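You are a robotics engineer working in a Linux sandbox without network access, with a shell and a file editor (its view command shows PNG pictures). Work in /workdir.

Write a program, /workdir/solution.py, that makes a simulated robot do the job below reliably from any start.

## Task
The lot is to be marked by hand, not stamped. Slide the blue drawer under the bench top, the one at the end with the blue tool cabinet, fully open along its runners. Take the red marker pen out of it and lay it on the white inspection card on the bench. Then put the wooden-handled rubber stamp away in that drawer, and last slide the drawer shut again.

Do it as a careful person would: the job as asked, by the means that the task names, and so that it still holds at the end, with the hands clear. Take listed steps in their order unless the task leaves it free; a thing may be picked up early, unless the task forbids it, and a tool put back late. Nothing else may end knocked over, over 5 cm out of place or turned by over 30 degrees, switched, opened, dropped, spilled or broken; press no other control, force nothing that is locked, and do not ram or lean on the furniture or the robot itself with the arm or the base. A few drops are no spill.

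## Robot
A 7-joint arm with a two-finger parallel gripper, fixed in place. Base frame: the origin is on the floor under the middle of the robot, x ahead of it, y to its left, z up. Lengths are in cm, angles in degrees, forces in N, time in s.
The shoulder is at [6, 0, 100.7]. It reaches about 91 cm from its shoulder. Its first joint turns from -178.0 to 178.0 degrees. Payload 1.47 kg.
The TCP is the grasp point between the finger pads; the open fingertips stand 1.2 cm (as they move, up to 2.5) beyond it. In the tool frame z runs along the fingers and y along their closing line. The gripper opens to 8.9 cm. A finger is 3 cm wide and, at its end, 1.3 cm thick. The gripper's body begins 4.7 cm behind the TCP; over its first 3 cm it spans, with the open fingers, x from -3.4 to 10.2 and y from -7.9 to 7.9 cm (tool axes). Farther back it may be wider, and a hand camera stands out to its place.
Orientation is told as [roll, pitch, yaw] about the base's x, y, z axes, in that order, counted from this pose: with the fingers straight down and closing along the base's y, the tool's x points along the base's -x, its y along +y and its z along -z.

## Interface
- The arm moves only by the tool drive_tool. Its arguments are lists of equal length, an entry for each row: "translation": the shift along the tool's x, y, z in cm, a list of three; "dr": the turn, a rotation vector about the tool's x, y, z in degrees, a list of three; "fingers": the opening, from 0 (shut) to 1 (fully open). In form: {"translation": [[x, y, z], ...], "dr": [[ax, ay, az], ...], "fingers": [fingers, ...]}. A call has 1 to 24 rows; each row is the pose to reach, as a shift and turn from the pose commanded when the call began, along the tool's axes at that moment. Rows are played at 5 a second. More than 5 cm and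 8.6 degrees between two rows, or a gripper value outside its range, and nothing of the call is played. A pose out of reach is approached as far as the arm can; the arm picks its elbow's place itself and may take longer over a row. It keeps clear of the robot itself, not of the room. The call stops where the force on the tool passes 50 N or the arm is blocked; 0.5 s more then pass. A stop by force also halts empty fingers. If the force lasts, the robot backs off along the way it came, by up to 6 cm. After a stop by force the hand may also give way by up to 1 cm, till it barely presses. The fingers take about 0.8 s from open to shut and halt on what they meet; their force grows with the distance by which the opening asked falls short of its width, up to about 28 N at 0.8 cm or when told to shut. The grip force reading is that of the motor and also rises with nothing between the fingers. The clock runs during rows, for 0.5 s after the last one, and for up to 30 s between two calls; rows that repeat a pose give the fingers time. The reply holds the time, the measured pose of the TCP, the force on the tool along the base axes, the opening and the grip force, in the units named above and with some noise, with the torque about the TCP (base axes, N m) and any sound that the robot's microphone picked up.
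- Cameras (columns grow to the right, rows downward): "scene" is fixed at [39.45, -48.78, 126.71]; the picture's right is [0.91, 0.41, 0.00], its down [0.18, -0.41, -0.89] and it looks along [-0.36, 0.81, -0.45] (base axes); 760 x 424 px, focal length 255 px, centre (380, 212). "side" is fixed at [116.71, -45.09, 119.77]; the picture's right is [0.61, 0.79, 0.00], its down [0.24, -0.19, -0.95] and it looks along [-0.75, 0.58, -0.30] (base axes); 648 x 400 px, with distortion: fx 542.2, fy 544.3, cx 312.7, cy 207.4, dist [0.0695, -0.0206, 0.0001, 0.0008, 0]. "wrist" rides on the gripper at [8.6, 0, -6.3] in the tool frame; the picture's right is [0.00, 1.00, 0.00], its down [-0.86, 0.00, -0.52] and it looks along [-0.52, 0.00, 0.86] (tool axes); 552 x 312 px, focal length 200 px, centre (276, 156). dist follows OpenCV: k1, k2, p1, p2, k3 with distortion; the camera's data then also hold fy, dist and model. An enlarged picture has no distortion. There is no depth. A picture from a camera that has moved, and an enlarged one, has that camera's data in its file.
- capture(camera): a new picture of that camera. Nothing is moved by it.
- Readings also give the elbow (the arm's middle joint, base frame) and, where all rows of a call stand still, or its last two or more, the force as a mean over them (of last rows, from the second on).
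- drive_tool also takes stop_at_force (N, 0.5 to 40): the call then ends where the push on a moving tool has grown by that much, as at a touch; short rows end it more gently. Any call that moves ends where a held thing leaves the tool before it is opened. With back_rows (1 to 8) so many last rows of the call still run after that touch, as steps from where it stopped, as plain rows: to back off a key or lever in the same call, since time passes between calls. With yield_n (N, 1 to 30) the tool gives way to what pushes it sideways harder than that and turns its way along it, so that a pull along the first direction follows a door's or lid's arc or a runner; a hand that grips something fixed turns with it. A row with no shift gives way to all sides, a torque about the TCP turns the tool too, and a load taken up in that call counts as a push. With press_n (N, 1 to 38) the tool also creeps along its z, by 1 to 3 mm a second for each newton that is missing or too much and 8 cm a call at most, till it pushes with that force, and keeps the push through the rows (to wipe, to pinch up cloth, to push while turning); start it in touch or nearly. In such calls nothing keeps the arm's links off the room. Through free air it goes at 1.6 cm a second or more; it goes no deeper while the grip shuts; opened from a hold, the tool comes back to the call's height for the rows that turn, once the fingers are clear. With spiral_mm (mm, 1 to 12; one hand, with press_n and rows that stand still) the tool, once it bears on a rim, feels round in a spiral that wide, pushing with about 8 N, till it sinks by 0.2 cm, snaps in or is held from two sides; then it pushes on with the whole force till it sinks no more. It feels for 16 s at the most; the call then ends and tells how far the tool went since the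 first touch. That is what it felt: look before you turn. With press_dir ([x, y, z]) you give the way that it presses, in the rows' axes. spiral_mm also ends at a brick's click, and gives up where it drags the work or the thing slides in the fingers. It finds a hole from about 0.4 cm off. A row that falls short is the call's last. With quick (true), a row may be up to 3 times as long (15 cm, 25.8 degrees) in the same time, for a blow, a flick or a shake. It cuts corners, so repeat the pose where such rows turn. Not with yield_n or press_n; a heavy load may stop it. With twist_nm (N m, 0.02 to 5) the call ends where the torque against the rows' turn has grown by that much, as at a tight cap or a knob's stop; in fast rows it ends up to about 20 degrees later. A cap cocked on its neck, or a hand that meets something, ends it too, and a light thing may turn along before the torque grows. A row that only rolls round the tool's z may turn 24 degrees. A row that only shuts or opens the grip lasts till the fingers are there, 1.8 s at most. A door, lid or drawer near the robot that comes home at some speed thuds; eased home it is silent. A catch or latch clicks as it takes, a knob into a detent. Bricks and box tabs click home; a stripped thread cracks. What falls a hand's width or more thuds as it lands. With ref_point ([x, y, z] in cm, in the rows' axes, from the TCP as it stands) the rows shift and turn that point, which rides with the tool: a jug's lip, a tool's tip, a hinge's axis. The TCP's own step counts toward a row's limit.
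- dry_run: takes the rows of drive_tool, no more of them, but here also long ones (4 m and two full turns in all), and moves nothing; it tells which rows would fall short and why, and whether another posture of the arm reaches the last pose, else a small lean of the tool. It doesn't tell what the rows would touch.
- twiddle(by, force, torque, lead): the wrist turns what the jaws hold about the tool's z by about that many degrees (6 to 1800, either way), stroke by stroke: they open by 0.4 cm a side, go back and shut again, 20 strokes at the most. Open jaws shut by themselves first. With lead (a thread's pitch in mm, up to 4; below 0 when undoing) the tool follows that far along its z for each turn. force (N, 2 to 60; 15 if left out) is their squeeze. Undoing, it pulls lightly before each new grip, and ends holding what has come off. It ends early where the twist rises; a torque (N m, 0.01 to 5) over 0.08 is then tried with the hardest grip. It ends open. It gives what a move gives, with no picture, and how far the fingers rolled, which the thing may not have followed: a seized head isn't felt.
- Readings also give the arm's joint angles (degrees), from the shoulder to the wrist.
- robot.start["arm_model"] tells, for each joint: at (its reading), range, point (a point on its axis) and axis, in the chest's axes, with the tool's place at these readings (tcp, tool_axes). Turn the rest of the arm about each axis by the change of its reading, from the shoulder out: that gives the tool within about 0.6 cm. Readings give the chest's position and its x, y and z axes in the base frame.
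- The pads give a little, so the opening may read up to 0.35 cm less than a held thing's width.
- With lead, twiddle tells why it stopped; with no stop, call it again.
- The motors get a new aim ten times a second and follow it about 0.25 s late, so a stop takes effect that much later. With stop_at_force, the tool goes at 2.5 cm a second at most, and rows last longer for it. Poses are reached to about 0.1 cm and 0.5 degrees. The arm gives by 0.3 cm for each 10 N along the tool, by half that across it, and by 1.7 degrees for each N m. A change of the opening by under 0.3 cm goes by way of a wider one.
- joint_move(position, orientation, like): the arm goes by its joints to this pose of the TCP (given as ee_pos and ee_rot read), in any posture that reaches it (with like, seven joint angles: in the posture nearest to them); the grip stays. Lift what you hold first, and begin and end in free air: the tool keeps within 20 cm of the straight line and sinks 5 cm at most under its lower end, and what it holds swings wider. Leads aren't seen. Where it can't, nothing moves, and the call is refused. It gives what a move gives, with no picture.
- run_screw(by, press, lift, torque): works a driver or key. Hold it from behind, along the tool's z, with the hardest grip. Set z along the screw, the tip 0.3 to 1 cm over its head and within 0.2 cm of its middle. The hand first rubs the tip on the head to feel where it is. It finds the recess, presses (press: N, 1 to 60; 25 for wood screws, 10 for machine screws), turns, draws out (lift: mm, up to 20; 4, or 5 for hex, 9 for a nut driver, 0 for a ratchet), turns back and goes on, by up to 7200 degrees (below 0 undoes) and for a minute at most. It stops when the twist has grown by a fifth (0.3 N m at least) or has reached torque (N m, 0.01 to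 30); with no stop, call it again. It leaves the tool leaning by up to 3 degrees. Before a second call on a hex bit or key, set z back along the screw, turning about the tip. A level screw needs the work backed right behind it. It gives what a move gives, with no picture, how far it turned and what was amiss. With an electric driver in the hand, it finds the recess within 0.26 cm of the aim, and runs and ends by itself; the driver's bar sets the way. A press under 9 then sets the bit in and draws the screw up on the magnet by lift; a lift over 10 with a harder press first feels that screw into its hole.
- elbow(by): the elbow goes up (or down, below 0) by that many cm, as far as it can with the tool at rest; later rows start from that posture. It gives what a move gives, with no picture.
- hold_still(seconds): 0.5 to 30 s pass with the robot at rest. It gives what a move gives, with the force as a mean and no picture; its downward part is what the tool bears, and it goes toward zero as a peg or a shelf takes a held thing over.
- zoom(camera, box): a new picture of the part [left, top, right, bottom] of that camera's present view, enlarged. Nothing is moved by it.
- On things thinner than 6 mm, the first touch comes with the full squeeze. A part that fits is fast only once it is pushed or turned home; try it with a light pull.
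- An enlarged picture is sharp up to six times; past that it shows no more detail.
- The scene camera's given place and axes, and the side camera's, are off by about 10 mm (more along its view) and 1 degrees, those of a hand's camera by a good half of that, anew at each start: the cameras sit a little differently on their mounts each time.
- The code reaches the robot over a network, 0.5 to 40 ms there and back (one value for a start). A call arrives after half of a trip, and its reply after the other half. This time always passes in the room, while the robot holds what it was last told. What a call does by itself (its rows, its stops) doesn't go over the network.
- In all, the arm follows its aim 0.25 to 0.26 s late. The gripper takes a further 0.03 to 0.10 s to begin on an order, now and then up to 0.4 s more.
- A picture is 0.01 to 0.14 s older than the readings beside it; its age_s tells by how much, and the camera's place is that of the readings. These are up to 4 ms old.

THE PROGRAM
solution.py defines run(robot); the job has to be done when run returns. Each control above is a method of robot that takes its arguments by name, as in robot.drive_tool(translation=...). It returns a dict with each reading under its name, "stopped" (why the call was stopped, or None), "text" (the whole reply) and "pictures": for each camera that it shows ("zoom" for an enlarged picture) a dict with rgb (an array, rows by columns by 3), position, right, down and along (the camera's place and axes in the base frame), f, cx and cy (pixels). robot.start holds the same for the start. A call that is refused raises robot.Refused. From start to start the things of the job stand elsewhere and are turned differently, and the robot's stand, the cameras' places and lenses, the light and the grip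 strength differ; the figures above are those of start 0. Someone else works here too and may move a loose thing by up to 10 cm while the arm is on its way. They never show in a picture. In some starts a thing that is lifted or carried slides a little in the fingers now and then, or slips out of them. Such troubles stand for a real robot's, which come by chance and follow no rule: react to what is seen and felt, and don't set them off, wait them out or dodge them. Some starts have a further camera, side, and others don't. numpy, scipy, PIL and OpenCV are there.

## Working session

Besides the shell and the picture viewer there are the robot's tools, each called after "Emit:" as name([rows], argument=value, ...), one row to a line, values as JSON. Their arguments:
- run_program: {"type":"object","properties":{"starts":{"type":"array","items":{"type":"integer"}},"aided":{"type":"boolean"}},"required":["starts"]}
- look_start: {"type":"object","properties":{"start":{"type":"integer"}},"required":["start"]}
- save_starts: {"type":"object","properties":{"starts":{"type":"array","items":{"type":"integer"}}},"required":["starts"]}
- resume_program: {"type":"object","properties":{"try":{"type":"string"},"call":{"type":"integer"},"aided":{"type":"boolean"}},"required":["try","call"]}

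Start 0 reads:
clock: 0.0
ee_pos: [33.39, 32.04, 113.9]
ee_rot: [0.0, 0.0, 0.0]
ft_force: [0.2, -0.2, -0.6]
wrist_torque: [-0.01, -0.03, -0.02]
finger_gap: 8.85
grip_force: 0.0
joint angles: [49.3, -9.4, 0.1, 98.7, 0.0, 90.7, -130.5]
elbow: [5.74, 0.4, 130.65]
chest position: [-0.0, -0.0, 100.7]
chest axes: [[1.0, 0.0, 0.0], [0.0, 1.0, 0.0], [0.0, 0.0, 1.0]]
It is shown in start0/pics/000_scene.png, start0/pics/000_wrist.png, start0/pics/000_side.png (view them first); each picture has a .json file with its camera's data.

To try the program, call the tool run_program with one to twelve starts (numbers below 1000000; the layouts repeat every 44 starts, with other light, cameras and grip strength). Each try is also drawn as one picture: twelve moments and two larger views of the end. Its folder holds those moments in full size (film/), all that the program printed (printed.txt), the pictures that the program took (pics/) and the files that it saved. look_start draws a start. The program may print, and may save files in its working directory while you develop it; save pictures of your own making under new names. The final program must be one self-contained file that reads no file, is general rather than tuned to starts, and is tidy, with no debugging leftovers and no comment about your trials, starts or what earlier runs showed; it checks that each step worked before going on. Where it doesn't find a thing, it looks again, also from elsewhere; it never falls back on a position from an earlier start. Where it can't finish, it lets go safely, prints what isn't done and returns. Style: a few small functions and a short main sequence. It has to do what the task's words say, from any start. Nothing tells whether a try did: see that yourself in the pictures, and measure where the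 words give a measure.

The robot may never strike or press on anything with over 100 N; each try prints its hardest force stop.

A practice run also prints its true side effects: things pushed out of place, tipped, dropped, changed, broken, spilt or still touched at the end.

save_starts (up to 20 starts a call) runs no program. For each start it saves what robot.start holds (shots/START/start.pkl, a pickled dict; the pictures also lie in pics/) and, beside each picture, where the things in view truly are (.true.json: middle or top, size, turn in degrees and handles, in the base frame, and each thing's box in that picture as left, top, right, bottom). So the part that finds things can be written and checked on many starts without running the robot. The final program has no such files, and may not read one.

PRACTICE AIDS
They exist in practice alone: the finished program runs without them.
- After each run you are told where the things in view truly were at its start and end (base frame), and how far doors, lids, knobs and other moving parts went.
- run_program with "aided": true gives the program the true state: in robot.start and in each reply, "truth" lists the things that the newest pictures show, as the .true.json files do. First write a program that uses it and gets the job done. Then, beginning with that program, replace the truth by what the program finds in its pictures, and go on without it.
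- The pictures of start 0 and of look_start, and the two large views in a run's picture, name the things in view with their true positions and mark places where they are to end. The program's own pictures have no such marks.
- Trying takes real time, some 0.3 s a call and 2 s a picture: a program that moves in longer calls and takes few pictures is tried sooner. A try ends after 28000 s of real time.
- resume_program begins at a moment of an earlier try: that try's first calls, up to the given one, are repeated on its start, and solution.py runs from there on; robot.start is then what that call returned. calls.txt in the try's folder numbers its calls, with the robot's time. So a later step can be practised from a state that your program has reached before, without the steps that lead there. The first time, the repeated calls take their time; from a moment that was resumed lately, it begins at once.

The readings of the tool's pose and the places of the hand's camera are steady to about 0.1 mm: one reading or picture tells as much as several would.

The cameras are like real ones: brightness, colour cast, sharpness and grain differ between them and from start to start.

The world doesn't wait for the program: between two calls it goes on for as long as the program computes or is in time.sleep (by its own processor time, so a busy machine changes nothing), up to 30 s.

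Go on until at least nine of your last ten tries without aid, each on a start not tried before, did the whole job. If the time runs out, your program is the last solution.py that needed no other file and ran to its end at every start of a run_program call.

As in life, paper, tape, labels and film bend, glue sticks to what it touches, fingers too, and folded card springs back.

```bash
cd /workdir; ls -laR . | head -50; cat start0/pics/*.json; nproc; free -g; python3 -c "import cv2, scipy, numpy, sys; print(cv2.__version__, scipy.__version__, numpy.__version__, sys.version)"; pip list 2>/dev/null
```

```text
.:
total 16
drwxr-xr-x  4 agent agent 4096 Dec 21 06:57 .
drwxr-xr-x 22 root  root  4096 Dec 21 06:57 ..
drwxr-xr-x  2 agent agent 4096 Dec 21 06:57 pics
drwxr-xr-x  3 agent agent 4096 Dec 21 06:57 start0

./pics:
total 8
drwxr-xr-x 2 agent agent 4096 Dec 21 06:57 .
drwxr-xr-x 4 agent agent 4096 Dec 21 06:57 ..

./start0:
total 12
drwxr-xr-x 3 agent agent 4096 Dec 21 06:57 .
drwxr-xr-x 4 agent agent 4096 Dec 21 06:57 ..
drwxr-xr-x 2 agent agent 4096 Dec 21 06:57 pics

./start0/pics:
total 1060
drwxr-xr-x 2 agent agent   4096 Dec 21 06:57 .
drwxr-xr-x 3 agent agent   4096 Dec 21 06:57 ..
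-rw-r--r-- 1 agent agent    192 Jan  1  1970 000_scene.json
-rw-r--r-- 1 agent agent 494274 Jan  1  1970 000_scene.png
-rw-r--r-- 1 agent agent    274 Jan  1  1970 000_side.json
-rw-r--r-- 1 agent agent 357042 Jan  1  1970 000_side.png
-rw-r--r-- 1 agent agent    194 Jan  1  1970 000_wrist.json
-rw-r--r-- 1 agent agent 207449 Jan  1  1970 000_wrist.png
{"position": [39.45, -48.78, 126.71], "right": [0.9135, 0.4068, 0.0], "down": [0.1847, -0.4147, -0.891], "along": [-0.3625, 0.814, -0.454], "f": 255.0, "cx": 380.0, "cy": 212.0, "age_s": 0.04}{"position": [116.71, -45.09, 119.77], "right": [0.6106, 0.7919, 0.0], "down": [0.2412, -0.186, -0.9525], "along": [-0.7543, 0.5816, -0.3046], "f": 542.2, "cx": 312.7, "cy": 207.4, "fy": 544.3, "dist": [0.0695, -0.0206, 0.0001, 0.0008, 0], "model": "radial", "age_s": 0.051}{"position": [24.69, 32.01, 120.24], "right": [-0.0004, 1.0, -0.0014], "down": [0.8552, 0.0011, 0.5184], "along": [0.5184, -0.001, -0.8552], "f": 199.5, "cx": 276.0, "cy": 156.0, "age_s": 0.024}2
               total        used        free      shared  buff/cache   available
Mem:               3           0           3           0           0           3
Swap:              0           0           0
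4.12.0 1.16.1 2.3.5 3.13.15 (main, Aug  5 2026, 12:25:43) [GCC 15.3.0]
```

View /workdir/start0/pics/000_scene.png

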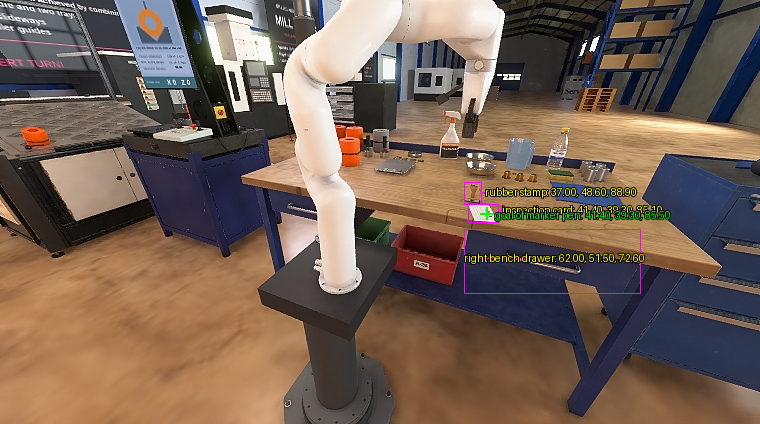

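View /workdir/start0/pics/000_wrist.png

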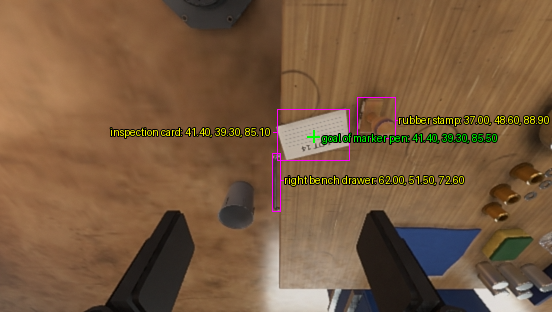

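View /workdir/start0/pics/000_side.png

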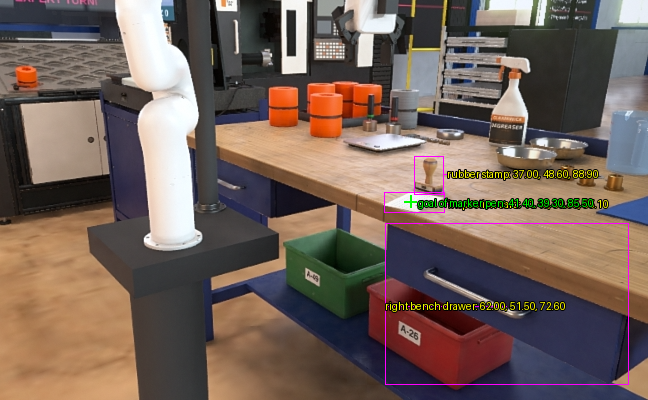

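Emit:
save_starts(starts=[0,1,2,3,4,5,6,7,8,9,10,11,12,13,14,15,16,17,18,19])

```text
shots/0: start.pkl, pics/000_scene.true.json, pics/000_wrist.true.json, pics/000_side.true.json
shots/1: start.pkl, pics/000_scene.true.json, pics/000_wrist.true.json, pics/000_side.true.json
shots/2: start.pkl, pics/000_scene.true.json, pics/000_wrist.true.json, pics/000_side.true.json
shots/3: start.pkl, pics/000_scene.true.json, pics/000_wrist.true.json, pics/000_side.true.json
shots/4: start.pkl, pics/000_scene.true.json, pics/000_wrist.true.json, pics/000_side.true.json
shots/5: start.pkl, pics/000_scene.true.json, pics/000_wrist.true.json, pics/000_side.true.json
shots/6: start.pkl, pics/000_scene.true.json, pics/000_wrist.true.json, pics/000_side.true.json
shots/7: start.pkl, pics/000_scene.true.json, pics/000_wrist.true.json, pics/000_side.true.json
shots/8: start.pkl, pics/000_scene.true.json, pics/000_wrist.true.json, pics/000_side.true.json
shots/9: start.pkl, pics/000_scene.true.json, pics/000_wrist.true.json, pics/000_side.true.json
shots/10: start.pkl, pics/000_scene.true.json, pics/000_wrist.true.json, pics/000_side.true.json
shots/11: start.pkl, pics/000_scene.true.json, pics/000_wrist.true.json, pics/000_side.true.json
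shots/12: start.pkl, pics/000_scene.true.json, pics/000_wrist.true.json, pics/000_side.true.json
shots/13: start.pkl, pics/000_scene.true.json, pics/000_wrist.true.json, pics/000_side.true.json
shots/14: start.pkl, pics/000_scene.true.json, pics/000_wrist.true.json, pics/000_side.true.json
shots/15: start.pkl, pics/000_scene.true.json, pics/000_wrist.true.json, pics/000_side.true.json
shots/16: start.pkl, pics/000_scene.true.json, pics/000_wrist.true.json, pics/000_side.true.json
shots/17: start.pkl, pics/000_scene.true.json, pics/000_wrist.true.json, pics/000_side.true.json
shots/18: start.pkl, pics/000_scene.true.json, pics/000_wrist.true.json, pics/000_side.true.json
shots/19: start.pkl, pics/000_scene.true.json, pics/000_wrist.true.json, pics/000_side.true.json
```

```bash
cd /workdir; ls -R shots/0; cat shots/0/pics/*.true.json; python3 -c "
import pickle
s=pickle.load(open('shots/0/start.pkl','rb'))
for k,v in s.items():
    if k=='pictures':
        for c,p in v.items(): print(c,{a:(b.shape if a=='rgb' else b) for a,b in p.items()})
    else: print(k,':',v)
"
```

```text
shots/0:
pics
start.pkl

shots/0/pics:
000_scene.json
000_scene.png
000_scene.true.json
000_side.json
000_side.png
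000_side.true.json
000_wrist.json
000_wrist.png
000_wrist.true.json
{"time_s": 0.0, "things": [{"name": "right bench drawer", "centre": [62.0, 51.5, 72.6], "handles": [[62.0, 31.6, 74.5]], "moves": "slides", "axis": [0.0, -1.0, 0.0], "now": 0.0, "shut_open": [0.0, 38.0], "box": [464, 229, 640, 293]}, {"name": "inspection card", "centre": [41.4, 39.3, 85.1], "size": [12.7, 7.6, 0.2], "yaw": -74.0, "tilt": 0, "foot_top_z": [84.9, 85.3], "box": [468, 204, 498, 222]}, {"name": "rubber stamp", "centre": [37.0, 48.6, 88.9], "size": [6.2, 3.2, 7.8], "yaw": 0.0, "tilt": 0, "foot_top_z": [85.0, 92.8], "handles": [[37.0, 48.6, 91.1]], "box": [464, 182, 481, 204]}]}{"time_s": 0.0, "things": [{"name": "right bench drawer", "centre": [62.0, 51.5, 72.6], "handles": [[62.0, 31.6, 74.5]], "moves": "slides", "axis": [0.0, -1.0, 0.0], "now": 0.0, "shut_open": [0.0, 38.0], "box": [385, 223, 628, 384]}, {"name": "inspection card", "centre": [41.4, 39.3, 85.1], "size": [12.7, 7.6, 0.2], "yaw": -74.0, "tilt": 0, "foot_top_z": [84.9, 85.3], "box": [384, 192, 444, 212]}, {"name": "rubber stamp", "centre": [37.0, 48.6, 88.9], "size": [6.2, 3.2, 7.8], "yaw": 0.0, "tilt": 0, "foot_top_z": [85.0, 92.8], "handles": [[37.0, 48.6, 91.1]], "box": [414, 156, 443, 194]}]}{"time_s": 0.0, "things": [{"name": "right bench drawer", "centre": [62.0, 51.5, 72.6], "handles": [[62.0, 31.6, 74.5]], "moves": "slides", "axis": [0.0, -1.0, 0.0], "now": 0.0, "shut_open": [0.0, 38.0], "box": [272, 153, 280, 211]}, {"name": "inspection card", "centre": [41.4, 39.3, 85.1], "size": [12.7, 7.6, 0.2], "yaw": -74.0, "tilt": 0, "foot_top_z": [84.9, 85.3], "box": [277, 109, 349, 160]}, {"name": "rubber stamp", "centre": [37.0, 48.6, 88.9], "size": [6.2, 3.2, 7.8], "yaw": 0.0, "tilt": 0, "foot_top_z": [85.0, 92.8], "handles":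 [[37.0, 48.6, 91.1]], "box": [357, 97, 395, 138]}]}stopped : None
text : clock: 0.0
ee_pos: [33.39, 32.04, 113.9]
ee_rot: [0.0, 0.0, 0.0]
ft_force: [0.2, -0.2, -0.6]
wrist_torque: [-0.01, -0.03, -0.02]
finger_gap: 8.85
grip_force: 0.0
joint angles: [49.3, -9.4, 0.1, 98.7, 0.0, 90.7, -130.5]
elbow: [5.74, 0.4, 130.65]
chest position: [-0.0, -0.0, 100.7]
chest axes: [[1.0, 0.0, 0.0], [0.0, 1.0, 0.0], [0.0, 0.0, 1.0]]
clock : 0.0
ee_pos : [33.39, 32.04, 113.9]
ee_rot : [0.0, 0.0, 0.0]
ft_force : [0.2, -0.2, -0.6]
wrist_torque : [-0.01, -0.03, -0.02]
finger_gap : 8.85
grip_force : 0.0
joint angles : [49.3, -9.4, 0.1, 98.7, 0.0, 90.7, -130.5]
elbow : [5.74, 0.4, 130.65]
chest position : [-0.0, -0.0, 100.7]
chest axes : [[1.0, 0.0, 0.0], [0.0, 1.0, 0.0], [0.0, 0.0, 1.0]]
scene {'position': array([ 39.45, -48.78, 126.71]), 'right': array([0.9135, 0.4068, 0.    ]), 'down': array([ 0.1847, -0.4147, -0.891 ]), 'along': array([-0.3625,  0.814 , -0.454 ]), 'f': 255.0, 'cx': 380.0, 'cy': 212.0, 'age_s': 0.04, 'rgb': (424, 760, 3)}
wrist {'position': array([ 24.69,  32.01, 120.24]), 'right': array([-4.0e-04,  1.0e+00, -1.4e-03]), 'down': array([0.8552, 0.0011, 0.5184]), 'along': array([ 0.5184, -0.001 , -0.8552]), 'f': 199.5, 'cx': 276.0, 'cy': 156.0, 'age_s': 0.024, 'rgb': (312, 552, 3)}
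side {'position': array([116.71, -45.09, 119.77]), 'right': array([0.6106, 0.7919, 0.    ]), 'down': array([ 0.2412, -0.186 , -0.9525]), 'along': array([-0.7543,  0.5816, -0.3046]), 'f': 542.2, 'cx': 312.7, 'cy': 207.4, 'fy': 544.3, 'dist': array([ 0.0695, -0.0206,  0.0001,  0.0008,  0.    ]), 'model': 'radial', 'age_s': 0.051, 'rgb': (400, 648, 3)}
arm_model : {'at': [49.33, -9.4, 0.13, 98.75, 0.01, 90.65, -130.54], 'range': [[-175.0, 175.0], [-116.0, 118.0], [-175.0, 175.0], [-3.0, 181.0], [-175.0, 175.0], [-95.0, 178.0], [-175.0, 175.0]], 'point': [[6.0, 0.0, 0.0], [6.0, 0.0, 0.0], [2.88, -3.63, 28.91], [6.25, 0.31, 29.76], [28.45, 26.27, 37.9], [28.45, 26.27, 37.9], [33.39, 32.04, 28.2]], 'axis': [[0.0, 0.0, 1.0], [-0.7585, 0.6517, 0.0], [-0.1064, -0.1238, 0.9866], [-0.7599, 0.65, -0.0004], [0.6499, 0.7599, 0.0114], [-0.7599, 0.65, -0.0002], [0.0001, -0.0001, -1.0]], 'slides': [False, False, False, False, False, False, False], 'tcp': [33.39, 32.04, 13.22], 'tool_axes': [[-1.0, 0.0, -0.0001], [0.0, 1.0, -0.0001], [0.0001, -0.0001, -1.0]]}
```

Emit:
save_starts(starts=[20,21,22,23,24,25,26,27,28,29,30,31,32,33,34,35,36,37,38,39])

```text
shots/20: start.pkl, pics/000_scene.true.json, pics/000_wrist.true.json, pics/000_side.true.json
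shots/21: start.pkl, pics/000_scene.true.json, pics/000_wrist.true.json, pics/000_side.true.json
shots/22: start.pkl, pics/000_scene.true.json, pics/000_wrist.true.json, pics/000_side.true.json
shots/23: start.pkl, pics/000_scene.true.json, pics/000_wrist.true.json, pics/000_side.true.json
shots/24: start.pkl, pics/000_scene.true.json, pics/000_wrist.true.json, pics/000_side.true.json
shots/25: start.pkl, pics/000_scene.true.json, pics/000_wrist.true.json, pics/000_side.true.json
shots/26: start.pkl, pics/000_scene.true.json, pics/000_wrist.true.json, pics/000_side.true.json
shots/27: start.pkl, pics/000_scene.true.json, pics/000_wrist.true.json, pics/000_side.true.json
shots/28: start.pkl, pics/000_scene.true.json, pics/000_wrist.true.json, pics/000_side.true.json
shots/29: start.pkl, pics/000_scene.true.json, pics/000_wrist.true.json, pics/000_side.true.json
shots/30: start.pkl, pics/000_scene.true.json, pics/000_wrist.true.json, pics/000_side.true.json
shots/31: start.pkl, pics/000_scene.true.json, pics/000_wrist.true.json, pics/000_side.true.json
shots/32: start.pkl, pics/000_scene.true.json, pics/000_wrist.true.json, pics/000_side.true.json
shots/33: start.pkl, pics/000_scene.true.json, pics/000_wrist.true.json, pics/000_side.true.json
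shots/34: start.pkl, pics/000_scene.true.json, pics/000_wrist.true.json, pics/000_side.true.json
shots/35: start.pkl, pics/000_scene.true.json, pics/000_wrist.true.json, pics/000_side.true.json
shots/36: start.pkl, pics/000_scene.true.json, pics/000_wrist.true.json, pics/000_side.true.json
shots/37: start.pkl, pics/000_scene.true.json, pics/000_wrist.true.json, pics/000_side.true.json
shots/38: start.pkl, pics/000_scene.true.json, pics/000_wrist.true.json, pics/000_side.true.json
shots/39: start.pkl, pics/000_scene.true.json, pics/000_wrist.true.json, pics/000_side.true.json
```

```bash
cd /workdir; cat > summ.py <<'E'
import pickle,json,glob,os
for i in sorted(int(x) for x in os.listdir('shots')):
    s=pickle.load(open(f'shots/{i}/start.pkl','rb'))
    th={}
    for f in glob.glob(f'shots/{i}/pics/*.true.json'):
        for t in json.load(open(f))['things']: th[t['name']]=t
    print(i,s['ee_pos'],s['ee_rot'],s['chest position'],list(s['pictures']), s['pictures']['scene']['position'])
    for n,t in th.items():
        print('     ',n,{k:v for k,v in t.items() if k not in('name','box','moves','tilt')})
E
python3 summ.py
```

```text
0 [33.39, 32.04, 113.9] [0.0, 0.0, 0.0] [-0.0, -0.0, 100.7] ['scene', 'wrist', 'side'] [ 39.45 -48.78 126.71]
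      right bench drawer {'centre': [62.0, 51.5, 72.6], 'handles': [[62.0, 31.6, 74.5]], 'axis': [0.0, -1.0, 0.0], 'now': 0.0, 'shut_open': [0.0, 38.0]}
      inspection card {'centre': [41.4, 39.3, 85.1], 'size': [12.7, 7.6, 0.2], 'yaw': -74.0, 'foot_top_z': [84.9, 85.3]}
      rubber stamp {'centre': [37.0, 48.6, 88.9], 'size': [6.2, 3.2, 7.8], 'yaw': 0.0, 'foot_top_z': [85.0, 92.8], 'handles': [[37.0, 48.6, 91.1]]}
1 [38.01, 9.41, 106.56] [0.0, 0.0, 0.0] [0.01, -0.01, 100.71] ['scene', 'wrist', 'side'] [  6.1  -64.   127.12]
      right bench drawer {'centre': [94.4, 6.8, 72.6], 'handles': [[80.3, -7.3, 74.5]], 'axis': [-0.71, -0.71, 0.0], 'now': 0.0, 'shut_open': [0.0, 38.0]}
      inspection card {'centre': [73.9, 10.6, 85.1], 'size': [12.7, 7.6, 0.2], 'yaw': 179.0, 'foot_top_z': [84.9, 85.3]}
      rubber stamp {'centre': [79.5, 22.7, 88.9], 'size': [6.2, 3.2, 7.8], 'yaw': 163.0, 'foot_top_z': [85.0, 92.8], 'handles': [[79.5, 22.7, 91.1]]}
2 [39.48, 8.13, 107.64] [0.0, 0.0, 0.0] [0.02, -0.0, 100.71] ['scene', 'wrist', 'side'] [  5.97 -63.96 126.9 ]
      right bench drawer {'centre': [94.4, -7.4, 72.6], 'handles': [[80.3, -21.5, 74.5]], 'axis': [-0.71, -0.71, 0.0], 'now': 0.0, 'shut_open': [0.0, 38.0]}
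      inspection card {'centre': [86.3, -3.2, 85.1], 'size': [12.7, 7.6, 0.2], 'yaw': -97.0, 'foot_top_z': [84.9, 85.3]}
      rubber stamp {'centre': [84.3, 22.6, 88.9], 'size': [6.2, 3.2, 7.8], 'yaw': -3.0, 'foot_top_z': [85.0, 92.8], 'handles': [[84.3, 22.6, 91.1]]}
3 [20.67, 37.61, 112.84] [0.0, 0.0, 0.0] [0.0, -0.01, 100.7] ['scene', 'wrist', 'side'] [  5.57 -63.64 127.08]
      right bench drawer {'centre': [62.0, 51.5, 72.6], 'handles': [[62.0, 31.6, 74.5]], 'axis': [0.0, -1.0, 0.0], 'now': 0.0, 'shut_open': [0.0, 38.0]}
      inspection card {'centre': [60.3, 65.5, 85.1], 'size': [12.7, 7.6, 0.2], 'yaw': 3.0, 'foot_top_z': [84.9, 85.3]}
      rubber stamp {'centre': [46.1, 63.2, 88.9], 'size': [6.2, 3.2, 7.8], 'yaw': 49.0, 'foot_top_z': [85.0, 92.8], 'handles': [[46.1, 63.2, 91.1]]}
4 [22.36, -48.25, 110.9] [0.0, 0.0, 0.0] [0.0, 0.01, 100.71] ['scene', 'wrist', 'side'] [  5.16  63.52 127.12]
      right bench drawer {'centre': [61.5, -52.0, 72.6], 'handles': [[41.6, -52.0, 74.5]], 'axis': [-1.0, 0.0, 0.0], 'now': 0.0, 'shut_open': [0.0, 38.0]}
      inspection card {'centre': [56.6, -65.9, 85.1], 'size': [12.7, 7.6, 0.2], 'yaw': 126.0, 'foot_top_z': [84.9, 85.3]}
      rubber stamp {'centre': [74.0, -16.6, 88.9], 'size': [6.2, 3.2, 7.8], 'yaw': 16.0, 'foot_top_z': [85.0, 92.8], 'handles': [[74.0, -16.6, 91.1]]}
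5 [20.16, -38.78, 111.79] [0.0, 0.0, 0.0] [0.01, -0.0, 100.71] ['scene', 'wrist', 'side'] [ 39.64 -49.38 142.06]
      right bench drawer {'centre': [80.3, -7.4, 72.6], 'handles': [[66.2, -21.5, 74.5]], 'axis': [-0.71, -0.71, 0.0], 'now': 0.0, 'shut_open': [0.0, 38.0]}
      inspection card {'centre': [69.9, -6.8, 85.1], 'size': [12.7, 7.6, 0.2], 'yaw': 101.0, 'foot_top_z': [84.9, 85.3]}
      rubber stamp {'centre': [63.9, 5.0, 88.9], 'size': [6.2, 3.2, 7.8], 'yaw': -118.0, 'foot_top_z': [85.0, 92.8], 'handles': [[63.9, 5.0, 91.1]]}
6 [37.73, -32.74, 108.1] [0.0, 0.0, 0.0] [-0.02, -0.02, 100.7] ['scene', 'wrist', 'side'] [ 40.56 -64.06 126.35]
      right bench drawer {'centre': [80.3, -7.4, 72.6], 'handles': [[66.2, -21.5, 74.5]], 'axis': [-0.71, -0.71, 0.0], 'now': 0.0, 'shut_open': [0.0, 38.0]}
      inspection card {'centre': [57.9, -2.6, 85.1], 'size': [12.7, 7.6, 0.2], 'yaw': -144.0, 'foot_top_z': [84.9, 85.3]}
      rubber stamp {'centre': [68.7, -5.8, 88.9], 'size': [6.2, 3.2, 7.8], 'yaw': -33.0, 'foot_top_z': [85.0, 92.8], 'handles': [[68.7, -5.8, 91.1]]}
7 [41.87, 19.71, 104.02] [0.0, 0.0, 0.0] [0.01, -0.01, 100.71] ['scene', 'wrist', 'side'] [ 21.98 -48.53 127.04]
      right bench drawer {'centre': [57.0, 66.5, 72.6], 'handles': [[57.0, 46.6, 74.5]], 'axis': [0.0, -1.0, 0.0], 'now': 0.0, 'shut_open': [0.0, 38.0]}
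      inspection card {'centre': [66.1, 60.0, 85.1], 'size': [12.7, 7.6, 0.2], 'yaw': 105.0, 'foot_top_z': [84.9, 85.3]}
      rubber stamp {'centre': [33.3, 57.3, 88.9], 'size': [6.2, 3.2, 7.8], 'yaw': -23.0, 'foot_top_z': [85.0, 92.8], 'handles': [[33.3, 57.3, 91.1]]}
8 [39.13, -2.47, 109.52] [0.0, 0.0, 0.0] [-0.01, -0.02, 100.7] ['scene', 'wrist', 'side'] [  4.69 -63.56 127.04]
      right bench drawer {'centre': [57.0, 56.5, 72.6], 'handles': [[57.0, 36.6, 74.5]], 'axis': [0.0, -1.0, 0.0], 'now': 0.0, 'shut_open': [0.0, 38.0]}
      inspection card {'centre': [67.5, 50.1, 85.1], 'size': [12.7, 7.6, 0.2], 'yaw': 168.0, 'foot_top_z': [84.9, 85.3]}
      rubber stamp {'centre': [49.3, 50.1, 88.9], 'size': [6.2, 3.2, 7.8], 'yaw': 87.0, 'foot_top_z': [85.0, 92.8], 'handles': [[49.3, 50.1, 91.1]]}
9 [36.55, 14.08, 109.48] [0.0, 0.0, 0.0] [0.02, 0.02, 100.67] ['scene', 'wrist', 'side'] [  5.08 -63.8  142.48]
      right bench drawer {'centre': [86.5, 23.0, 72.6], 'handles': [[66.6, 23.0, 74.5]], 'axis': [-1.0, 0.0, 0.0], 'now': 0.0, 'shut_open': [0.0, 38.0]}
      inspection card {'centre': [80.1, 0.7, 85.1], 'size': [12.7, 7.6, 0.2], 'yaw': -82.0, 'foot_top_z': [84.9, 85.3]}
      rubber stamp {'centre': [76.0, 46.3, 88.9], 'size': [6.2, 3.2, 7.8], 'yaw': -139.0, 'foot_top_z': [85.0, 92.8], 'handles': [[76.0, 46.3, 91.1]]}
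10 [1.37, -53.21, 106.97] [0.0, 0.1, 0.0] [-0.01, -0.0, 100.71] ['scene', 'wrist', 'side'] [ 40.22  48.73 126.6 ]
      right bench drawer {'centre': [56.5, -67.0, 72.6], 'handles': [[36.6, -67.0, 74.5]], 'axis': [-1.0, 0.0, 0.0], 'now': 0.0, 'shut_open': [0.0, 38.0]}
      inspection card {'centre': [65.3, -53.3, 85.1], 'size': [12.7, 7.6, 0.2], 'yaw': -167.0, 'foot_top_z': [84.9, 85.3]}
      rubber stamp {'centre': [62.6, -65.4, 88.9], 'size': [6.2, 3.2, 7.8], 'yaw': -105.0, 'foot_top_z': [85.0, 92.8], 'handles': [[62.6, -65.4, 91.1]]}
11 [43.47, -15.0, 104.69] [0.0, 0.0, 0.0] [0.01, -0.01, 100.71] ['scene', 'wrist', 'side'] [  5.48 -49.29 142.15]
      right bench drawer {'centre': [61.5, -52.0, 72.6], 'handles': [[41.6, -52.0, 74.5]], 'axis': [-1.0, 0.0, 0.0], 'now': 0.0, 'shut_open': [0.0, 38.0]}
      inspection card {'centre': [60.0, -60.4, 85.1], 'size': [12.7, 7.6, 0.2], 'yaw': 38.0, 'foot_top_z': [84.9, 85.3]}
      rubber stamp {'centre': [57.2, -32.3, 88.9], 'size': [6.2, 3.2, 7.8], 'yaw': -153.0, 'foot_top_z': [85.0, 92.8], 'handles': [[57.2, -32.3, 91.1]]}
12 [-9.79, 45.25, 111.31] [0.0, 0.0, 0.0] [-0.01, 0.0, 100.69] ['scene', 'wrist', 'side'] [ 21.33  64.84 142.05]
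      right bench drawer {'centre': [0.4, 80.3, 72.6], 'handles': [[14.4, 66.2, 74.5]], 'axis': [0.71, -0.71, 0.0], 'now': 0.0, 'shut_open': [0.0, 38.0]}
      inspection card {'centre': [-2.2, 69.5, 85.1], 'size': [12.7, 7.6, 0.2], 'yaw': 120.0, 'foot_top_z': [84.9, 85.3]}
      rubber stamp {'centre': [13.0, 75.4, 88.9], 'size': [6.2, 3.2, 7.8], 'yaw': -55.0, 'foot_top_z': [85.0, 92.8], 'handles': [[13.0, 75.4, 91.1]]}
13 [41.2, 29.52, 111.71] [0.0, 0.0, 0.0] [0.01, -0.01, 100.71] ['scene', 'wrist', 'side'] [ 21.9  -63.62 126.78]
      right bench drawer {'centre': [57.0, 56.5, 72.6], 'handles': [[57.0, 36.6, 74.5]], 'axis': [0.0, -1.0, 0.0], 'now': 0.0, 'shut_open': [0.0, 38.0]}
      inspection card {'centre': [73.2, 51.0, 85.1], 'size': [12.7, 7.6, 0.2], 'yaw': 86.0, 'foot_top_z': [84.9, 85.3]}
      rubber stamp {'centre': [23.1, 64.1, 88.9], 'size': [6.2, 3.2, 7.8], 'yaw': -21.0, 'foot_top_z': [85.0, 92.8], 'handles': [[23.1, 64.1, 91.1]]}
14 [1.98, -40.86, 104.05] [0.0, 0.0, 0.0] [-0.01, 0.0, 100.7] ['scene', 'wrist', 'side'] [ 40.62  48.68 127.  ]
      right bench drawer {'centre': [56.5, -57.0, 72.6], 'handles': [[36.6, -57.0, 74.5]], 'axis': [-1.0, 0.0, 0.0], 'now': 0.0, 'shut_open': [0.0, 38.0]}
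      inspection card {'centre': [71.0, -53.6, 85.1], 'size': [12.7, 7.6, 0.2], 'yaw': -127.0, 'foot_top_z': [84.9, 85.3]}
      rubber stamp {'centre': [72.1, -23.4, 88.9], 'size': [6.2, 3.2, 7.8], 'yaw': -141.0, 'foot_top_z': [85.0, 92.8], 'handles': [[72.1, -23.4, 91.1]]}
15 [44.66, -16.62, 103.57] [0.0, 0.0, 0.0] [0.01, -0.01, 100.71] ['scene', 'wrist', 'side'] [ 22.2  -49.08 142.22]
      right bench drawer {'centre': [80.3, -0.3, 72.6], 'handles': [[66.2, -14.4, 74.5]], 'axis': [-0.71, -0.71, 0.0], 'now': 0.0, 'shut_open': [0.0, 38.0]}
      inspection card {'centre': [62.8, -0.8, 85.1], 'size': [12.7, 7.6, 0.2], 'yaw': -24.0, 'foot_top_z': [84.9, 85.3]}
      rubber stamp {'centre': [85.5, 0.8, 88.9], 'size': [6.2, 3.2, 7.8], 'yaw': 130.0, 'foot_top_z': [85.0, 92.8], 'handles': [[85.5, 0.8, 91.1]]}
16 [37.52, 5.39, 109.93] [0.0, 0.0, 0.0] [-0.0, -0.02, 100.7] ['scene', 'wrist', 'side'] [  5.65 -63.76 126.85]
      right bench drawer {'centre': [80.3, 6.7, 72.6], 'handles': [[66.2, -7.3, 74.5]], 'axis': [-0.71, -0.71, 0.0], 'now': 0.0, 'shut_open': [0.0, 38.0]}
      inspection card {'centre': [90.7, -16.4, 85.1], 'size': [12.7, 7.6, 0.2], 'yaw': 75.0, 'foot_top_z': [84.9, 85.3]}
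      rubber stamp {'centre': [46.8, 26.5, 88.9], 'size': [6.2, 3.2, 7.8], 'yaw': 174.0, 'foot_top_z': [85.0, 92.8], 'handles': [[46.8, 26.5, 91.1]]}
17 [34.86, 15.62, 105.62] [0.0, 0.0, 0.0] [-0.0, 0.01, 100.69] ['scene', 'wrist', 'side'] [  5.01  63.78 126.51]
      right bench drawer {'centre': [91.6, -23.7, 72.6], 'handles': [[77.5, -9.6, 74.5]], 'axis': [-0.71, 0.71, 0.0], 'now': 0.0, 'shut_open': [0.0, 38.0]}
      inspection card {'centre': [74.5, -32.6, 85.1], 'size': [12.7, 7.6, 0.2], 'yaw': 44.0, 'foot_top_z': [84.9, 85.3]}
      rubber stamp {'centre': [90.9, -4.6, 88.9], 'size': [6.2, 3.2, 7.8], 'yaw': 145.0, 'foot_top_z': [85.0, 92.8], 'handles': [[90.9, -4.6, 91.1]]}
18 [20.94, -29.26, 104.78] [0.0, 0.0, 0.0] [-0.01, 0.01, 100.69] ['scene', 'wrist', 'side'] [  5.42 -63.61 127.  ]
      right bench drawer {'centre': [94.4, -0.3, 72.6], 'handles': [[80.3, -14.4, 74.5]], 'axis': [-0.71, -0.71, 0.0], 'now': 0.0, 'shut_open': [0.0, 38.0]}
      inspection card {'centre': [73.0, 3.9, 85.1], 'size': [12.7, 7.6, 0.2], 'yaw': 9.0, 'foot_top_z': [84.9, 85.3]}
      rubber stamp {'centre': [86.8, 11.2, 88.9], 'size': [6.2, 3.2, 7.8], 'yaw': 50.0, 'foot_top_z': [85.0, 92.8], 'handles': [[86.8, 11.2, 91.1]]}
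19 [41.06, -17.11, 109.87] [0.0, 0.0, 0.0] [0.01, 0.01, 100.72] ['scene', 'wrist', 'side'] [ 40.28  63.6  126.91]
      right bench drawer {'centre': [61.5, -62.0, 72.6], 'handles': [[41.6, -62.0, 74.5]], 'axis': [-1.0, 0.0, 0.0], 'now': 0.0, 'shut_open': [0.0, 38.0]}
      inspection card {'centre': [61.0, -60.5, 85.1], 'size': [12.7, 7.6, 0.2], 'yaw': -171.0, 'foot_top_z': [84.9, 85.3]}
      rubber stamp {'centre': [60.1, -24.5, 88.9], 'size': [6.2, 3.2, 7.8], 'yaw': -159.0, 'foot_top_z': [85.0, 92.8], 'handles': [[60.1, -24.5, 91.1]]}
20 [40.65, 17.96, 113.87] [0.0, 0.0, 0.0] [-0.01, 0.01, 100.69] ['scene', 'wrist', 'side'] [  6.07 -64.13 126.78]
      right bench drawer {'centre': [87.3, -0.3, 72.6], 'handles': [[73.3, -14.4, 74.5]], 'axis': [-0.71, -0.71, 0.0], 'now': 0.0, 'shut_open': [0.0, 38.0]}
      inspection card {'centre': [84.6, -14.0, 85.1], 'size': [12.7, 7.6, 0.2], 'yaw': 82.0, 'foot_top_z': [84.9, 85.3]}
      rubber stamp {'centre': [95.0, 0.1, 88.9], 'size': [6.2, 3.2, 7.8], 'yaw': -31.0, 'foot_top_z': [85.0, 92.8], 'handles': [[95.0, 0.1, 91.1]]}
21 [39.96, 12.22, 105.58] [0.0, 0.0, 0.0] [0.01, 0.01, 100.72] ['scene', 'wrist', 'side'] [ 21.39 -48.77 126.77]
      right bench drawer {'centre': [57.0, 61.5, 72.6], 'handles': [[57.0, 41.6, 74.5]], 'axis': [0.0, -1.0, 0.0], 'now': 0.0, 'shut_open': [0.0, 38.0]}
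      inspection card {'centre': [43.9, 74.2, 85.1], 'size': [12.7, 7.6, 0.2], 'yaw': 114.0, 'foot_top_z': [84.9, 85.3]}
      rubber stamp {'centre': [42.9, 49.2, 88.9], 'size': [6.2, 3.2, 7.8], 'yaw': -34.0, 'foot_top_z': [85.0, 92.8], 'handles': [[42.9, 49.2, 91.1]]}
22 [45.61, 19.78, 108.16] [0.0, 0.0, 0.0] [-0.0, 0.01, 100.71] ['scene', 'wrist', 'side'] [  5.63 -63.86 126.63]
      right bench drawer {'centre': [80.3, 6.7, 72.6], 'handles': [[66.2, -7.3, 74.5]], 'axis': [-0.71, -0.71, 0.0], 'now': 0.0, 'shut_open': [0.0, 38.0]}
      inspection card {'centre': [85.8, -2.7, 85.1], 'size': [12.7, 7.6, 0.2], 'yaw': 66.0, 'foot_top_z': [84.9, 85.3]}
      rubber stamp {'centre': [50.2, 14.9, 88.9], 'size': [6.2, 3.2, 7.8], 'yaw': -77.0, 'foot_top_z': [85.0, 92.8], 'handles': [[50.2, 14.9, 91.1]]}
23 [39.17, -0.89, 107.02] [0.0, 0.0, 0.0] [-0.01, -0.02, 100.71] ['scene', 'wrist', 'side'] [ 40.11 -48.5  127.19]
      right bench drawer {'centre': [62.0, 61.5, 72.6], 'handles': [[62.0, 41.6, 74.5]], 'axis': [0.0, -1.0, 0.0], 'now': 0.0, 'shut_open': [0.0, 38.0]}
      inspection card {'centre': [60.0, 48.6, 85.1], 'size': [12.7, 7.6, 0.2], 'yaw': 166.0, 'foot_top_z': [84.9, 85.3]}
      rubber stamp {'centre': [47.5, 54.5, 88.9], 'size': [6.2, 3.2, 7.8], 'yaw': 10.0, 'foot_top_z': [85.0, 92.8], 'handles': [[47.5, 54.5, 91.1]]}
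24 [45.09, 10.42, 104.02] [0.0, 0.0, 0.0] [-0.01, 0.01, 100.7] ['scene', 'wrist', 'side'] [  5.37 -48.68 126.74]
      right bench drawer {'centre': [87.3, 13.8, 72.6], 'handles': [[73.3, -0.3, 74.5]], 'axis': [-0.71, -0.71, 0.0], 'now': 0.0, 'shut_open': [0.0, 38.0]}
      inspection card {'centre': [92.4, -8.9, 85.1], 'size': [12.7, 7.6, 0.2], 'yaw': -153.0, 'foot_top_z': [84.9, 85.3]}
      rubber stamp {'centre': [76.0, 28.5, 88.9], 'size': [6.2, 3.2, 7.8], 'yaw': -29.0, 'foot_top_z': [85.0, 92.8], 'handles': [[76.0, 28.5, 91.1]]}
25 [18.33, 36.4, 106.05] [0.0, 0.0, 0.1] [0.02, 0.0, 100.68] ['scene', 'wrist', 'side'] [ 21.68 -48.66 126.79]
      right bench drawer {'centre': [57.0, 56.5, 72.6], 'handles': [[57.0, 36.6, 74.5]], 'axis': [0.0, -1.0, 0.0], 'now': 0.0, 'shut_open': [0.0, 38.0]}
      inspection card {'centre': [45.5, 43.8, 85.1], 'size': [12.7, 7.6, 0.2], 'yaw': -50.0, 'foot_top_z': [84.9, 85.3]}
      rubber stamp {'centre': [27.8, 45.5, 88.9], 'size': [6.2, 3.2, 7.8], 'yaw': -2.0, 'foot_top_z': [85.0, 92.8], 'handles': [[27.8, 45.5, 91.1]]}
26 [46.87, 14.52, 105.76] [0.0, 0.0, 0.0] [-0.01, 0.0, 100.7] ['scene', 'wrist', 'side'] [ 23.13 -64.26 126.72]
      right bench drawer {'centre': [87.3, -7.4, 72.6], 'handles': [[73.3, -21.5, 74.5]], 'axis': [-0.71, -0.71, 0.0], 'now': 0.0, 'shut_open': [0.0, 38.0]}
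      inspection card {'centre': [85.2, 9.4, 85.1], 'size': [12.7, 7.6, 0.2], 'yaw': 78.0, 'foot_top_z': [84.9, 85.3]}
      rubber stamp {'centre': [61.7, 12.3, 88.9], 'size': [6.2, 3.2, 7.8], 'yaw': -81.0, 'foot_top_z': [85.0, 92.8], 'handles': [[61.7, 12.3, 91.1]]}
      parts scale tare button {'centre': [55.1, 47.3, 86.9], 'handles': [[55.1, 47.3, 87.1]], 'axis': [0.0, 0.0, -1.0], 'now': -0.0, 'shut_open': [0.0, 0.2]}
27 [39.07, 2.75, 106.26] [0.0, 0.0, 0.0] [0.01, -0.01, 100.71] ['scene', 'wrist', 'side'] [  5.97 -64.2  126.56]
      right bench drawer {'centre': [87.3, -0.3, 72.6], 'handles': [[73.3, -14.4, 74.5]], 'axis': [-0.71, -0.71, 0.0], 'now': 0.0, 'shut_open': [0.0, 38.0]}
      inspection card {'centre': [84.5, 0.4, 85.1], 'size': [12.7, 7.6, 0.2], 'yaw': -162.0, 'foot_top_z': [84.9, 85.3]}
      rubber stamp {'centre': [90.2, 26.3, 88.9], 'size': [6.2, 3.2, 7.8], 'yaw': -75.0, 'foot_top_z': [85.0, 92.8], 'handles': [[90.2, 26.3, 91.1]]}
28 [5.69, -50.08, 107.48] [0.0, 0.0, 0.0] [0.0, 0.01, 100.69] ['scene', 'wrist', 'side'] [  5.65 -65.11 142.04]
      right bench drawer {'centre': [66.5, -57.0, 72.6], 'handles': [[46.6, -57.0, 74.5]], 'axis': [-1.0, 0.0, 0.0], 'now': 0.0, 'shut_open': [0.0, 38.0]}
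      inspection card {'centre': [55.3, -44.2, 85.1], 'size': [12.7, 7.6, 0.2], 'yaw': 106.0, 'foot_top_z': [84.9, 85.3]}
      rubber stamp {'centre': [71.0, -41.4, 88.9], 'size': [6.2, 3.2, 7.8], 'yaw': 153.0, 'foot_top_z': [85.0, 92.8], 'handles': [[71.0, -41.4, 91.1]]}
29 [40.24, -22.86, 105.11] [0.0, 0.0, 0.0] [0.0, 0.0, 100.69] ['scene', 'wrist', 'side'] [  5.74  63.74 143.03]
      right bench drawer {'centre': [91.5, 8.0, 72.6], 'handles': [[71.6, 8.0, 74.5]], 'axis': [-1.0, 0.0, 0.0], 'now': 0.0, 'shut_open': [0.0, 38.0]}
      inspection card {'centre': [78.6, -10.5, 85.1], 'size': [12.7, 7.6, 0.2], 'yaw': 11.0, 'foot_top_z': [84.9, 85.3]}
      rubber stamp {'centre': [90.4, 18.8, 88.9], 'size': [6.2, 3.2, 7.8], 'yaw': -98.0, 'foot_top_z': [85.0, 92.8], 'handles': [[90.4, 18.8, 91.1]]}
30 [38.94, 4.42, 111.77] [0.0, 0.0, 0.0] [0.01, -0.01, 100.71] ['scene', 'wrist', 'side'] [  4.68 -63.63 126.86]
      right bench drawer {'centre': [52.0, 61.5, 72.6], 'handles': [[52.0, 41.6, 74.5]], 'axis': [0.0, -1.0, 0.0], 'now': 0.0, 'shut_open': [0.0, 38.0]}
      inspection card {'centre': [57.8, 59.8, 85.1], 'size': [12.7, 7.6, 0.2], 'yaw': 126.0, 'foot_top_z': [84.9, 85.3]}
      rubber stamp {'centre': [40.6, 49.0, 88.9], 'size': [6.2, 3.2, 7.8], 'yaw': 5.0, 'foot_top_z': [85.0, 92.8], 'handles': [[40.6, 49.0, 91.1]]}
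31 [36.7, -37.5, 110.39] [0.0, 0.0, 0.1] [0.0, -0.01, 100.71] ['scene', 'wrist', 'side'] [  6.29 -64.84 126.63]
      right bench drawer {'centre': [80.3, -0.3, 72.6], 'handles': [[66.2, -14.4, 74.5]], 'axis': [-0.71, -0.71, 0.0], 'now': 0.0, 'shut_open': [0.0, 38.0]}
      inspection card {'centre': [76.9, -0.5, 85.1], 'size': [12.7, 7.6, 0.2], 'yaw': 111.0, 'foot_top_z': [84.9, 85.3]}
      rubber stamp {'centre': [84.6, 24.2, 88.9], 'size': [6.2, 3.2, 7.8], 'yaw': 6.0, 'foot_top_z': [85.0, 92.8], 'handles': [[84.6, 24.2, 91.1]]}
32 [42.19, 32.72, 105.2] [0.0, 0.0, 0.0] [-0.01, -0.0, 100.7] ['scene', 'wrist', 'side'] [  5.38  64.45 142.04]
      right bench drawer {'centre': [0.4, 80.3, 72.6], 'handles': [[14.4, 66.2, 74.5]], 'axis': [0.71, -0.71, 0.0], 'now': 0.0, 'shut_open': [0.0, 38.0]}
      inspection card {'centre': [13.0, 75.9, 85.1], 'size': [12.7, 7.6, 0.2], 'yaw': 41.0, 'foot_top_z': [84.9, 85.3]}
      rubber stamp {'centre': [-17.3, 50.3, 88.9], 'size': [6.2, 3.2, 7.8], 'yaw': 128.0, 'foot_top_z': [85.0, 92.8], 'handles': [[-17.3, 50.3, 91.1]]}
33 [46.97, 7.9, 106.55] [0.0, 0.0, 0.0] [0.0, 0.01, 100.71] ['scene', 'wrist', 'side'] [ 22.96 -64.14 126.62]
      right bench drawer {'centre': [76.5, 43.0, 72.6], 'handles': [[56.6, 43.0, 74.5]], 'axis': [-1.0, 0.0, 0.0], 'now': 0.0, 'shut_open': [0.0, 38.0]}
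      inspection card {'centre': [66.4, 21.6, 85.1], 'size': [12.7, 7.6, 0.2], 'yaw': -167.0, 'foot_top_z': [84.9, 85.3]}
      rubber stamp {'centre': [68.2, 58.7, 88.9], 'size': [6.2, 3.2, 7.8], 'yaw': 60.0, 'foot_top_z': [85.0, 92.8], 'handles': [[68.2, 58.7, 91.1]]}
34 [32.32, 16.36, 109.9] [0.0, 0.0, 0.0] [0.0, -0.0, 100.7] ['scene', 'wrist', 'side'] [ 23.01 -63.97 126.94]
      right bench drawer {'centre': [57.0, 56.5, 72.6], 'handles': [[57.0, 36.6, 74.5]], 'axis': [0.0, -1.0, 0.0], 'now': 0.0, 'shut_open': [0.0, 38.0]}
      inspection card {'centre': [80.1, 42.5, 85.1], 'size': [12.7, 7.6, 0.2], 'yaw': -22.0, 'foot_top_z': [84.9, 85.3]}
      rubber stamp {'centre': [16.4, 58.6, 88.9], 'size': [6.2, 3.2, 7.8], 'yaw': 154.0, 'foot_top_z': [85.0, 92.8], 'handles': [[16.4, 58.6, 91.1]]}
35 [19.99, -38.75, 106.46] [0.0, 0.0, 0.0] [0.01, 0.0, 100.69] ['scene', 'wrist', 'side'] [ 39.23  63.72 143.16]
      right bench drawer {'centre': [66.5, -57.0, 72.6], 'handles': [[46.6, -57.0, 74.5]], 'axis': [-1.0, 0.0, 0.0], 'now': 0.0, 'shut_open': [0.0, 38.0]}
      inspection card {'centre': [54.9, -62.6, 85.1], 'size': [12.7, 7.6, 0.2], 'yaw': -120.0, 'foot_top_z': [84.9, 85.3]}
      rubber stamp {'centre': [72.3, -53.9, 88.9], 'size': [6.2, 3.2, 7.8], 'yaw': 116.0, 'foot_top_z': [85.0, 92.8], 'handles': [[72.3, -53.9, 91.1]]}
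36 [41.99, 5.05, 112.4] [0.0, 0.0, 0.0] [0.0, -0.01, 100.71] ['scene', 'wrist', 'side'] [ 21.94 -48.74 126.56]
      right bench drawer {'centre': [80.3, 6.7, 72.6], 'handles': [[66.2, -7.3, 74.5]], 'axis': [-0.71, -0.71, 0.0], 'now': 0.0, 'shut_open': [0.0, 38.0]}
      inspection card {'centre': [84.1, 21.6, 85.1], 'size': [12.7, 7.6, 0.2], 'yaw': 38.0, 'foot_top_z': [84.9, 85.3]}
      rubber stamp {'centre': [59.7, 38.6, 88.9], 'size': [6.2, 3.2, 7.8], 'yaw': -74.0, 'foot_top_z': [85.0, 92.8], 'handles': [[59.7, 38.6, 91.1]]}
37 [40.8, -21.88, 110.18] [0.0, 0.0, 0.0] [0.01, 0.01, 100.72] ['scene', 'wrist', 'side'] [  5.58  63.73 126.82]
      right bench drawer {'centre': [56.5, -57.0, 72.6], 'handles': [[36.6, -57.0, 74.5]], 'axis': [-1.0, 0.0, 0.0], 'now': 0.0, 'shut_open': [0.0, 38.0]}
      inspection card {'centre': [51.4, -66.2, 85.1], 'size': [12.7, 7.6, 0.2], 'yaw': -40.0, 'foot_top_z': [84.9, 85.3]}
      rubber stamp {'centre': [71.4, -39.1, 88.9], 'size': [6.2, 3.2, 7.8], 'yaw': 167.0, 'foot_top_z': [85.0, 92.8], 'handles': [[71.4, -39.1, 91.1]]}
38 [36.57, -26.54, 112.27] [0.0, 0.0, 0.0] [-0.01, -0.01, 100.71] ['scene', 'wrist', 'side'] [ 40.67 -63.93 126.55]
      right bench drawer {'centre': [80.3, -0.4, 72.6], 'handles': [[66.2, -14.4, 74.5]], 'axis': [-0.71, -0.71, 0.0], 'now': 0.0, 'shut_open': [0.0, 38.0]}
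      inspection card {'centre': [83.9, -16.3, 85.1], 'size': [12.7, 7.6, 0.2], 'yaw': -120.0, 'foot_top_z': [84.9, 85.3]}
      rubber stamp {'centre': [56.6, 18.2, 88.9], 'size': [6.2, 3.2, 7.8], 'yaw': 126.0, 'foot_top_z': [85.0, 92.8], 'handles': [[56.6, 18.2, 91.1]]}
39 [45.22, 20.91, 109.35] [0.0, 0.0, 0.0] [-0.0, 0.0, 100.68] ['scene', 'wrist', 'side'] [ 40.77 -63.91 126.69]
      right bench drawer {'centre': [77.0, 56.5, 72.6], 'handles': [[77.0, 36.6, 74.5]], 'axis': [0.0, -1.0, 0.0], 'now': 0.0, 'shut_open': [0.0, 38.0]}
      inspection card {'centre': [77.8, 45.6, 85.1], 'size': [12.7, 7.6, 0.2], 'yaw': 136.0, 'foot_top_z': [84.9, 85.3]}
      rubber stamp {'centre': [48.8, 48.8, 88.9], 'size': [6.2, 3.2, 7.8], 'yaw': 7.0, 'foot_top_z': [85.0, 92.8], 'handles': [[48.8, 48.8, 91.1]]}
```

Emit:
save_starts(starts=[40,41,42,43,44,45,46,47,48,49,50,51,52,53,54,55,56,57,58,59])

```text
shots/40: start.pkl, pics/000_scene.true.json, pics/000_wrist.true.json, pics/000_side.true.json
shots/41: start.pkl, pics/000_scene.true.json, pics/000_wrist.true.json, pics/000_side.true.json
shots/42: start.pkl, pics/000_scene.true.json, pics/000_wrist.true.json, pics/000_side.true.json
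shots/43: start.pkl, pics/000_scene.true.json, pics/000_wrist.true.json, pics/000_side.true.json
shots/44: start.pkl, pics/000_scene.true.json, pics/000_wrist.true.json, pics/000_side.true.json
shots/45: start.pkl, pics/000_scene.true.json, pics/000_wrist.true.json, pics/000_side.true.json
shots/46: start.pkl, pics/000_scene.true.json, pics/000_wrist.true.json, pics/000_side.true.json
shots/47: start.pkl, pics/000_scene.true.json, pics/000_wrist.true.json, pics/000_side.true.json
shots/48: start.pkl, pics/000_scene.true.json, pics/000_wrist.true.json, pics/000_side.true.json
shots/49: start.pkl, pics/000_scene.true.json, pics/000_wrist.true.json, pics/000_side.true.json
shots/50: start.pkl, pics/000_scene.true.json, pics/000_wrist.true.json, pics/000_side.true.json
shots/51: start.pkl, pics/000_scene.true.json, pics/000_wrist.true.json, pics/000_side.true.json
shots/52: start.pkl, pics/000_scene.true.json, pics/000_wrist.true.json, pics/000_side.true.json
shots/53: start.pkl, pics/000_scene.true.json, pics/000_wrist.true.json, pics/000_side.true.json
shots/54: start.pkl, pics/000_scene.true.json, pics/000_wrist.true.json, pics/000_side.true.json
shots/55: start.pkl, pics/000_scene.true.json, pics/000_wrist.true.json, pics/000_side.true.json
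shots/56: start.pkl, pics/000_scene.true.json, pics/000_wrist.true.json, pics/000_side.true.json
shots/57: start.pkl, pics/000_scene.true.json, pics/000_wrist.true.json, pics/000_side.true.json
shots/58: start.pkl, pics/000_scene.true.json, pics/000_wrist.true.json, pics/000_side.true.json
shots/59: start.pkl, pics/000_scene.true.json, pics/000_wrist.true.json, pics/000_side.true.json
```

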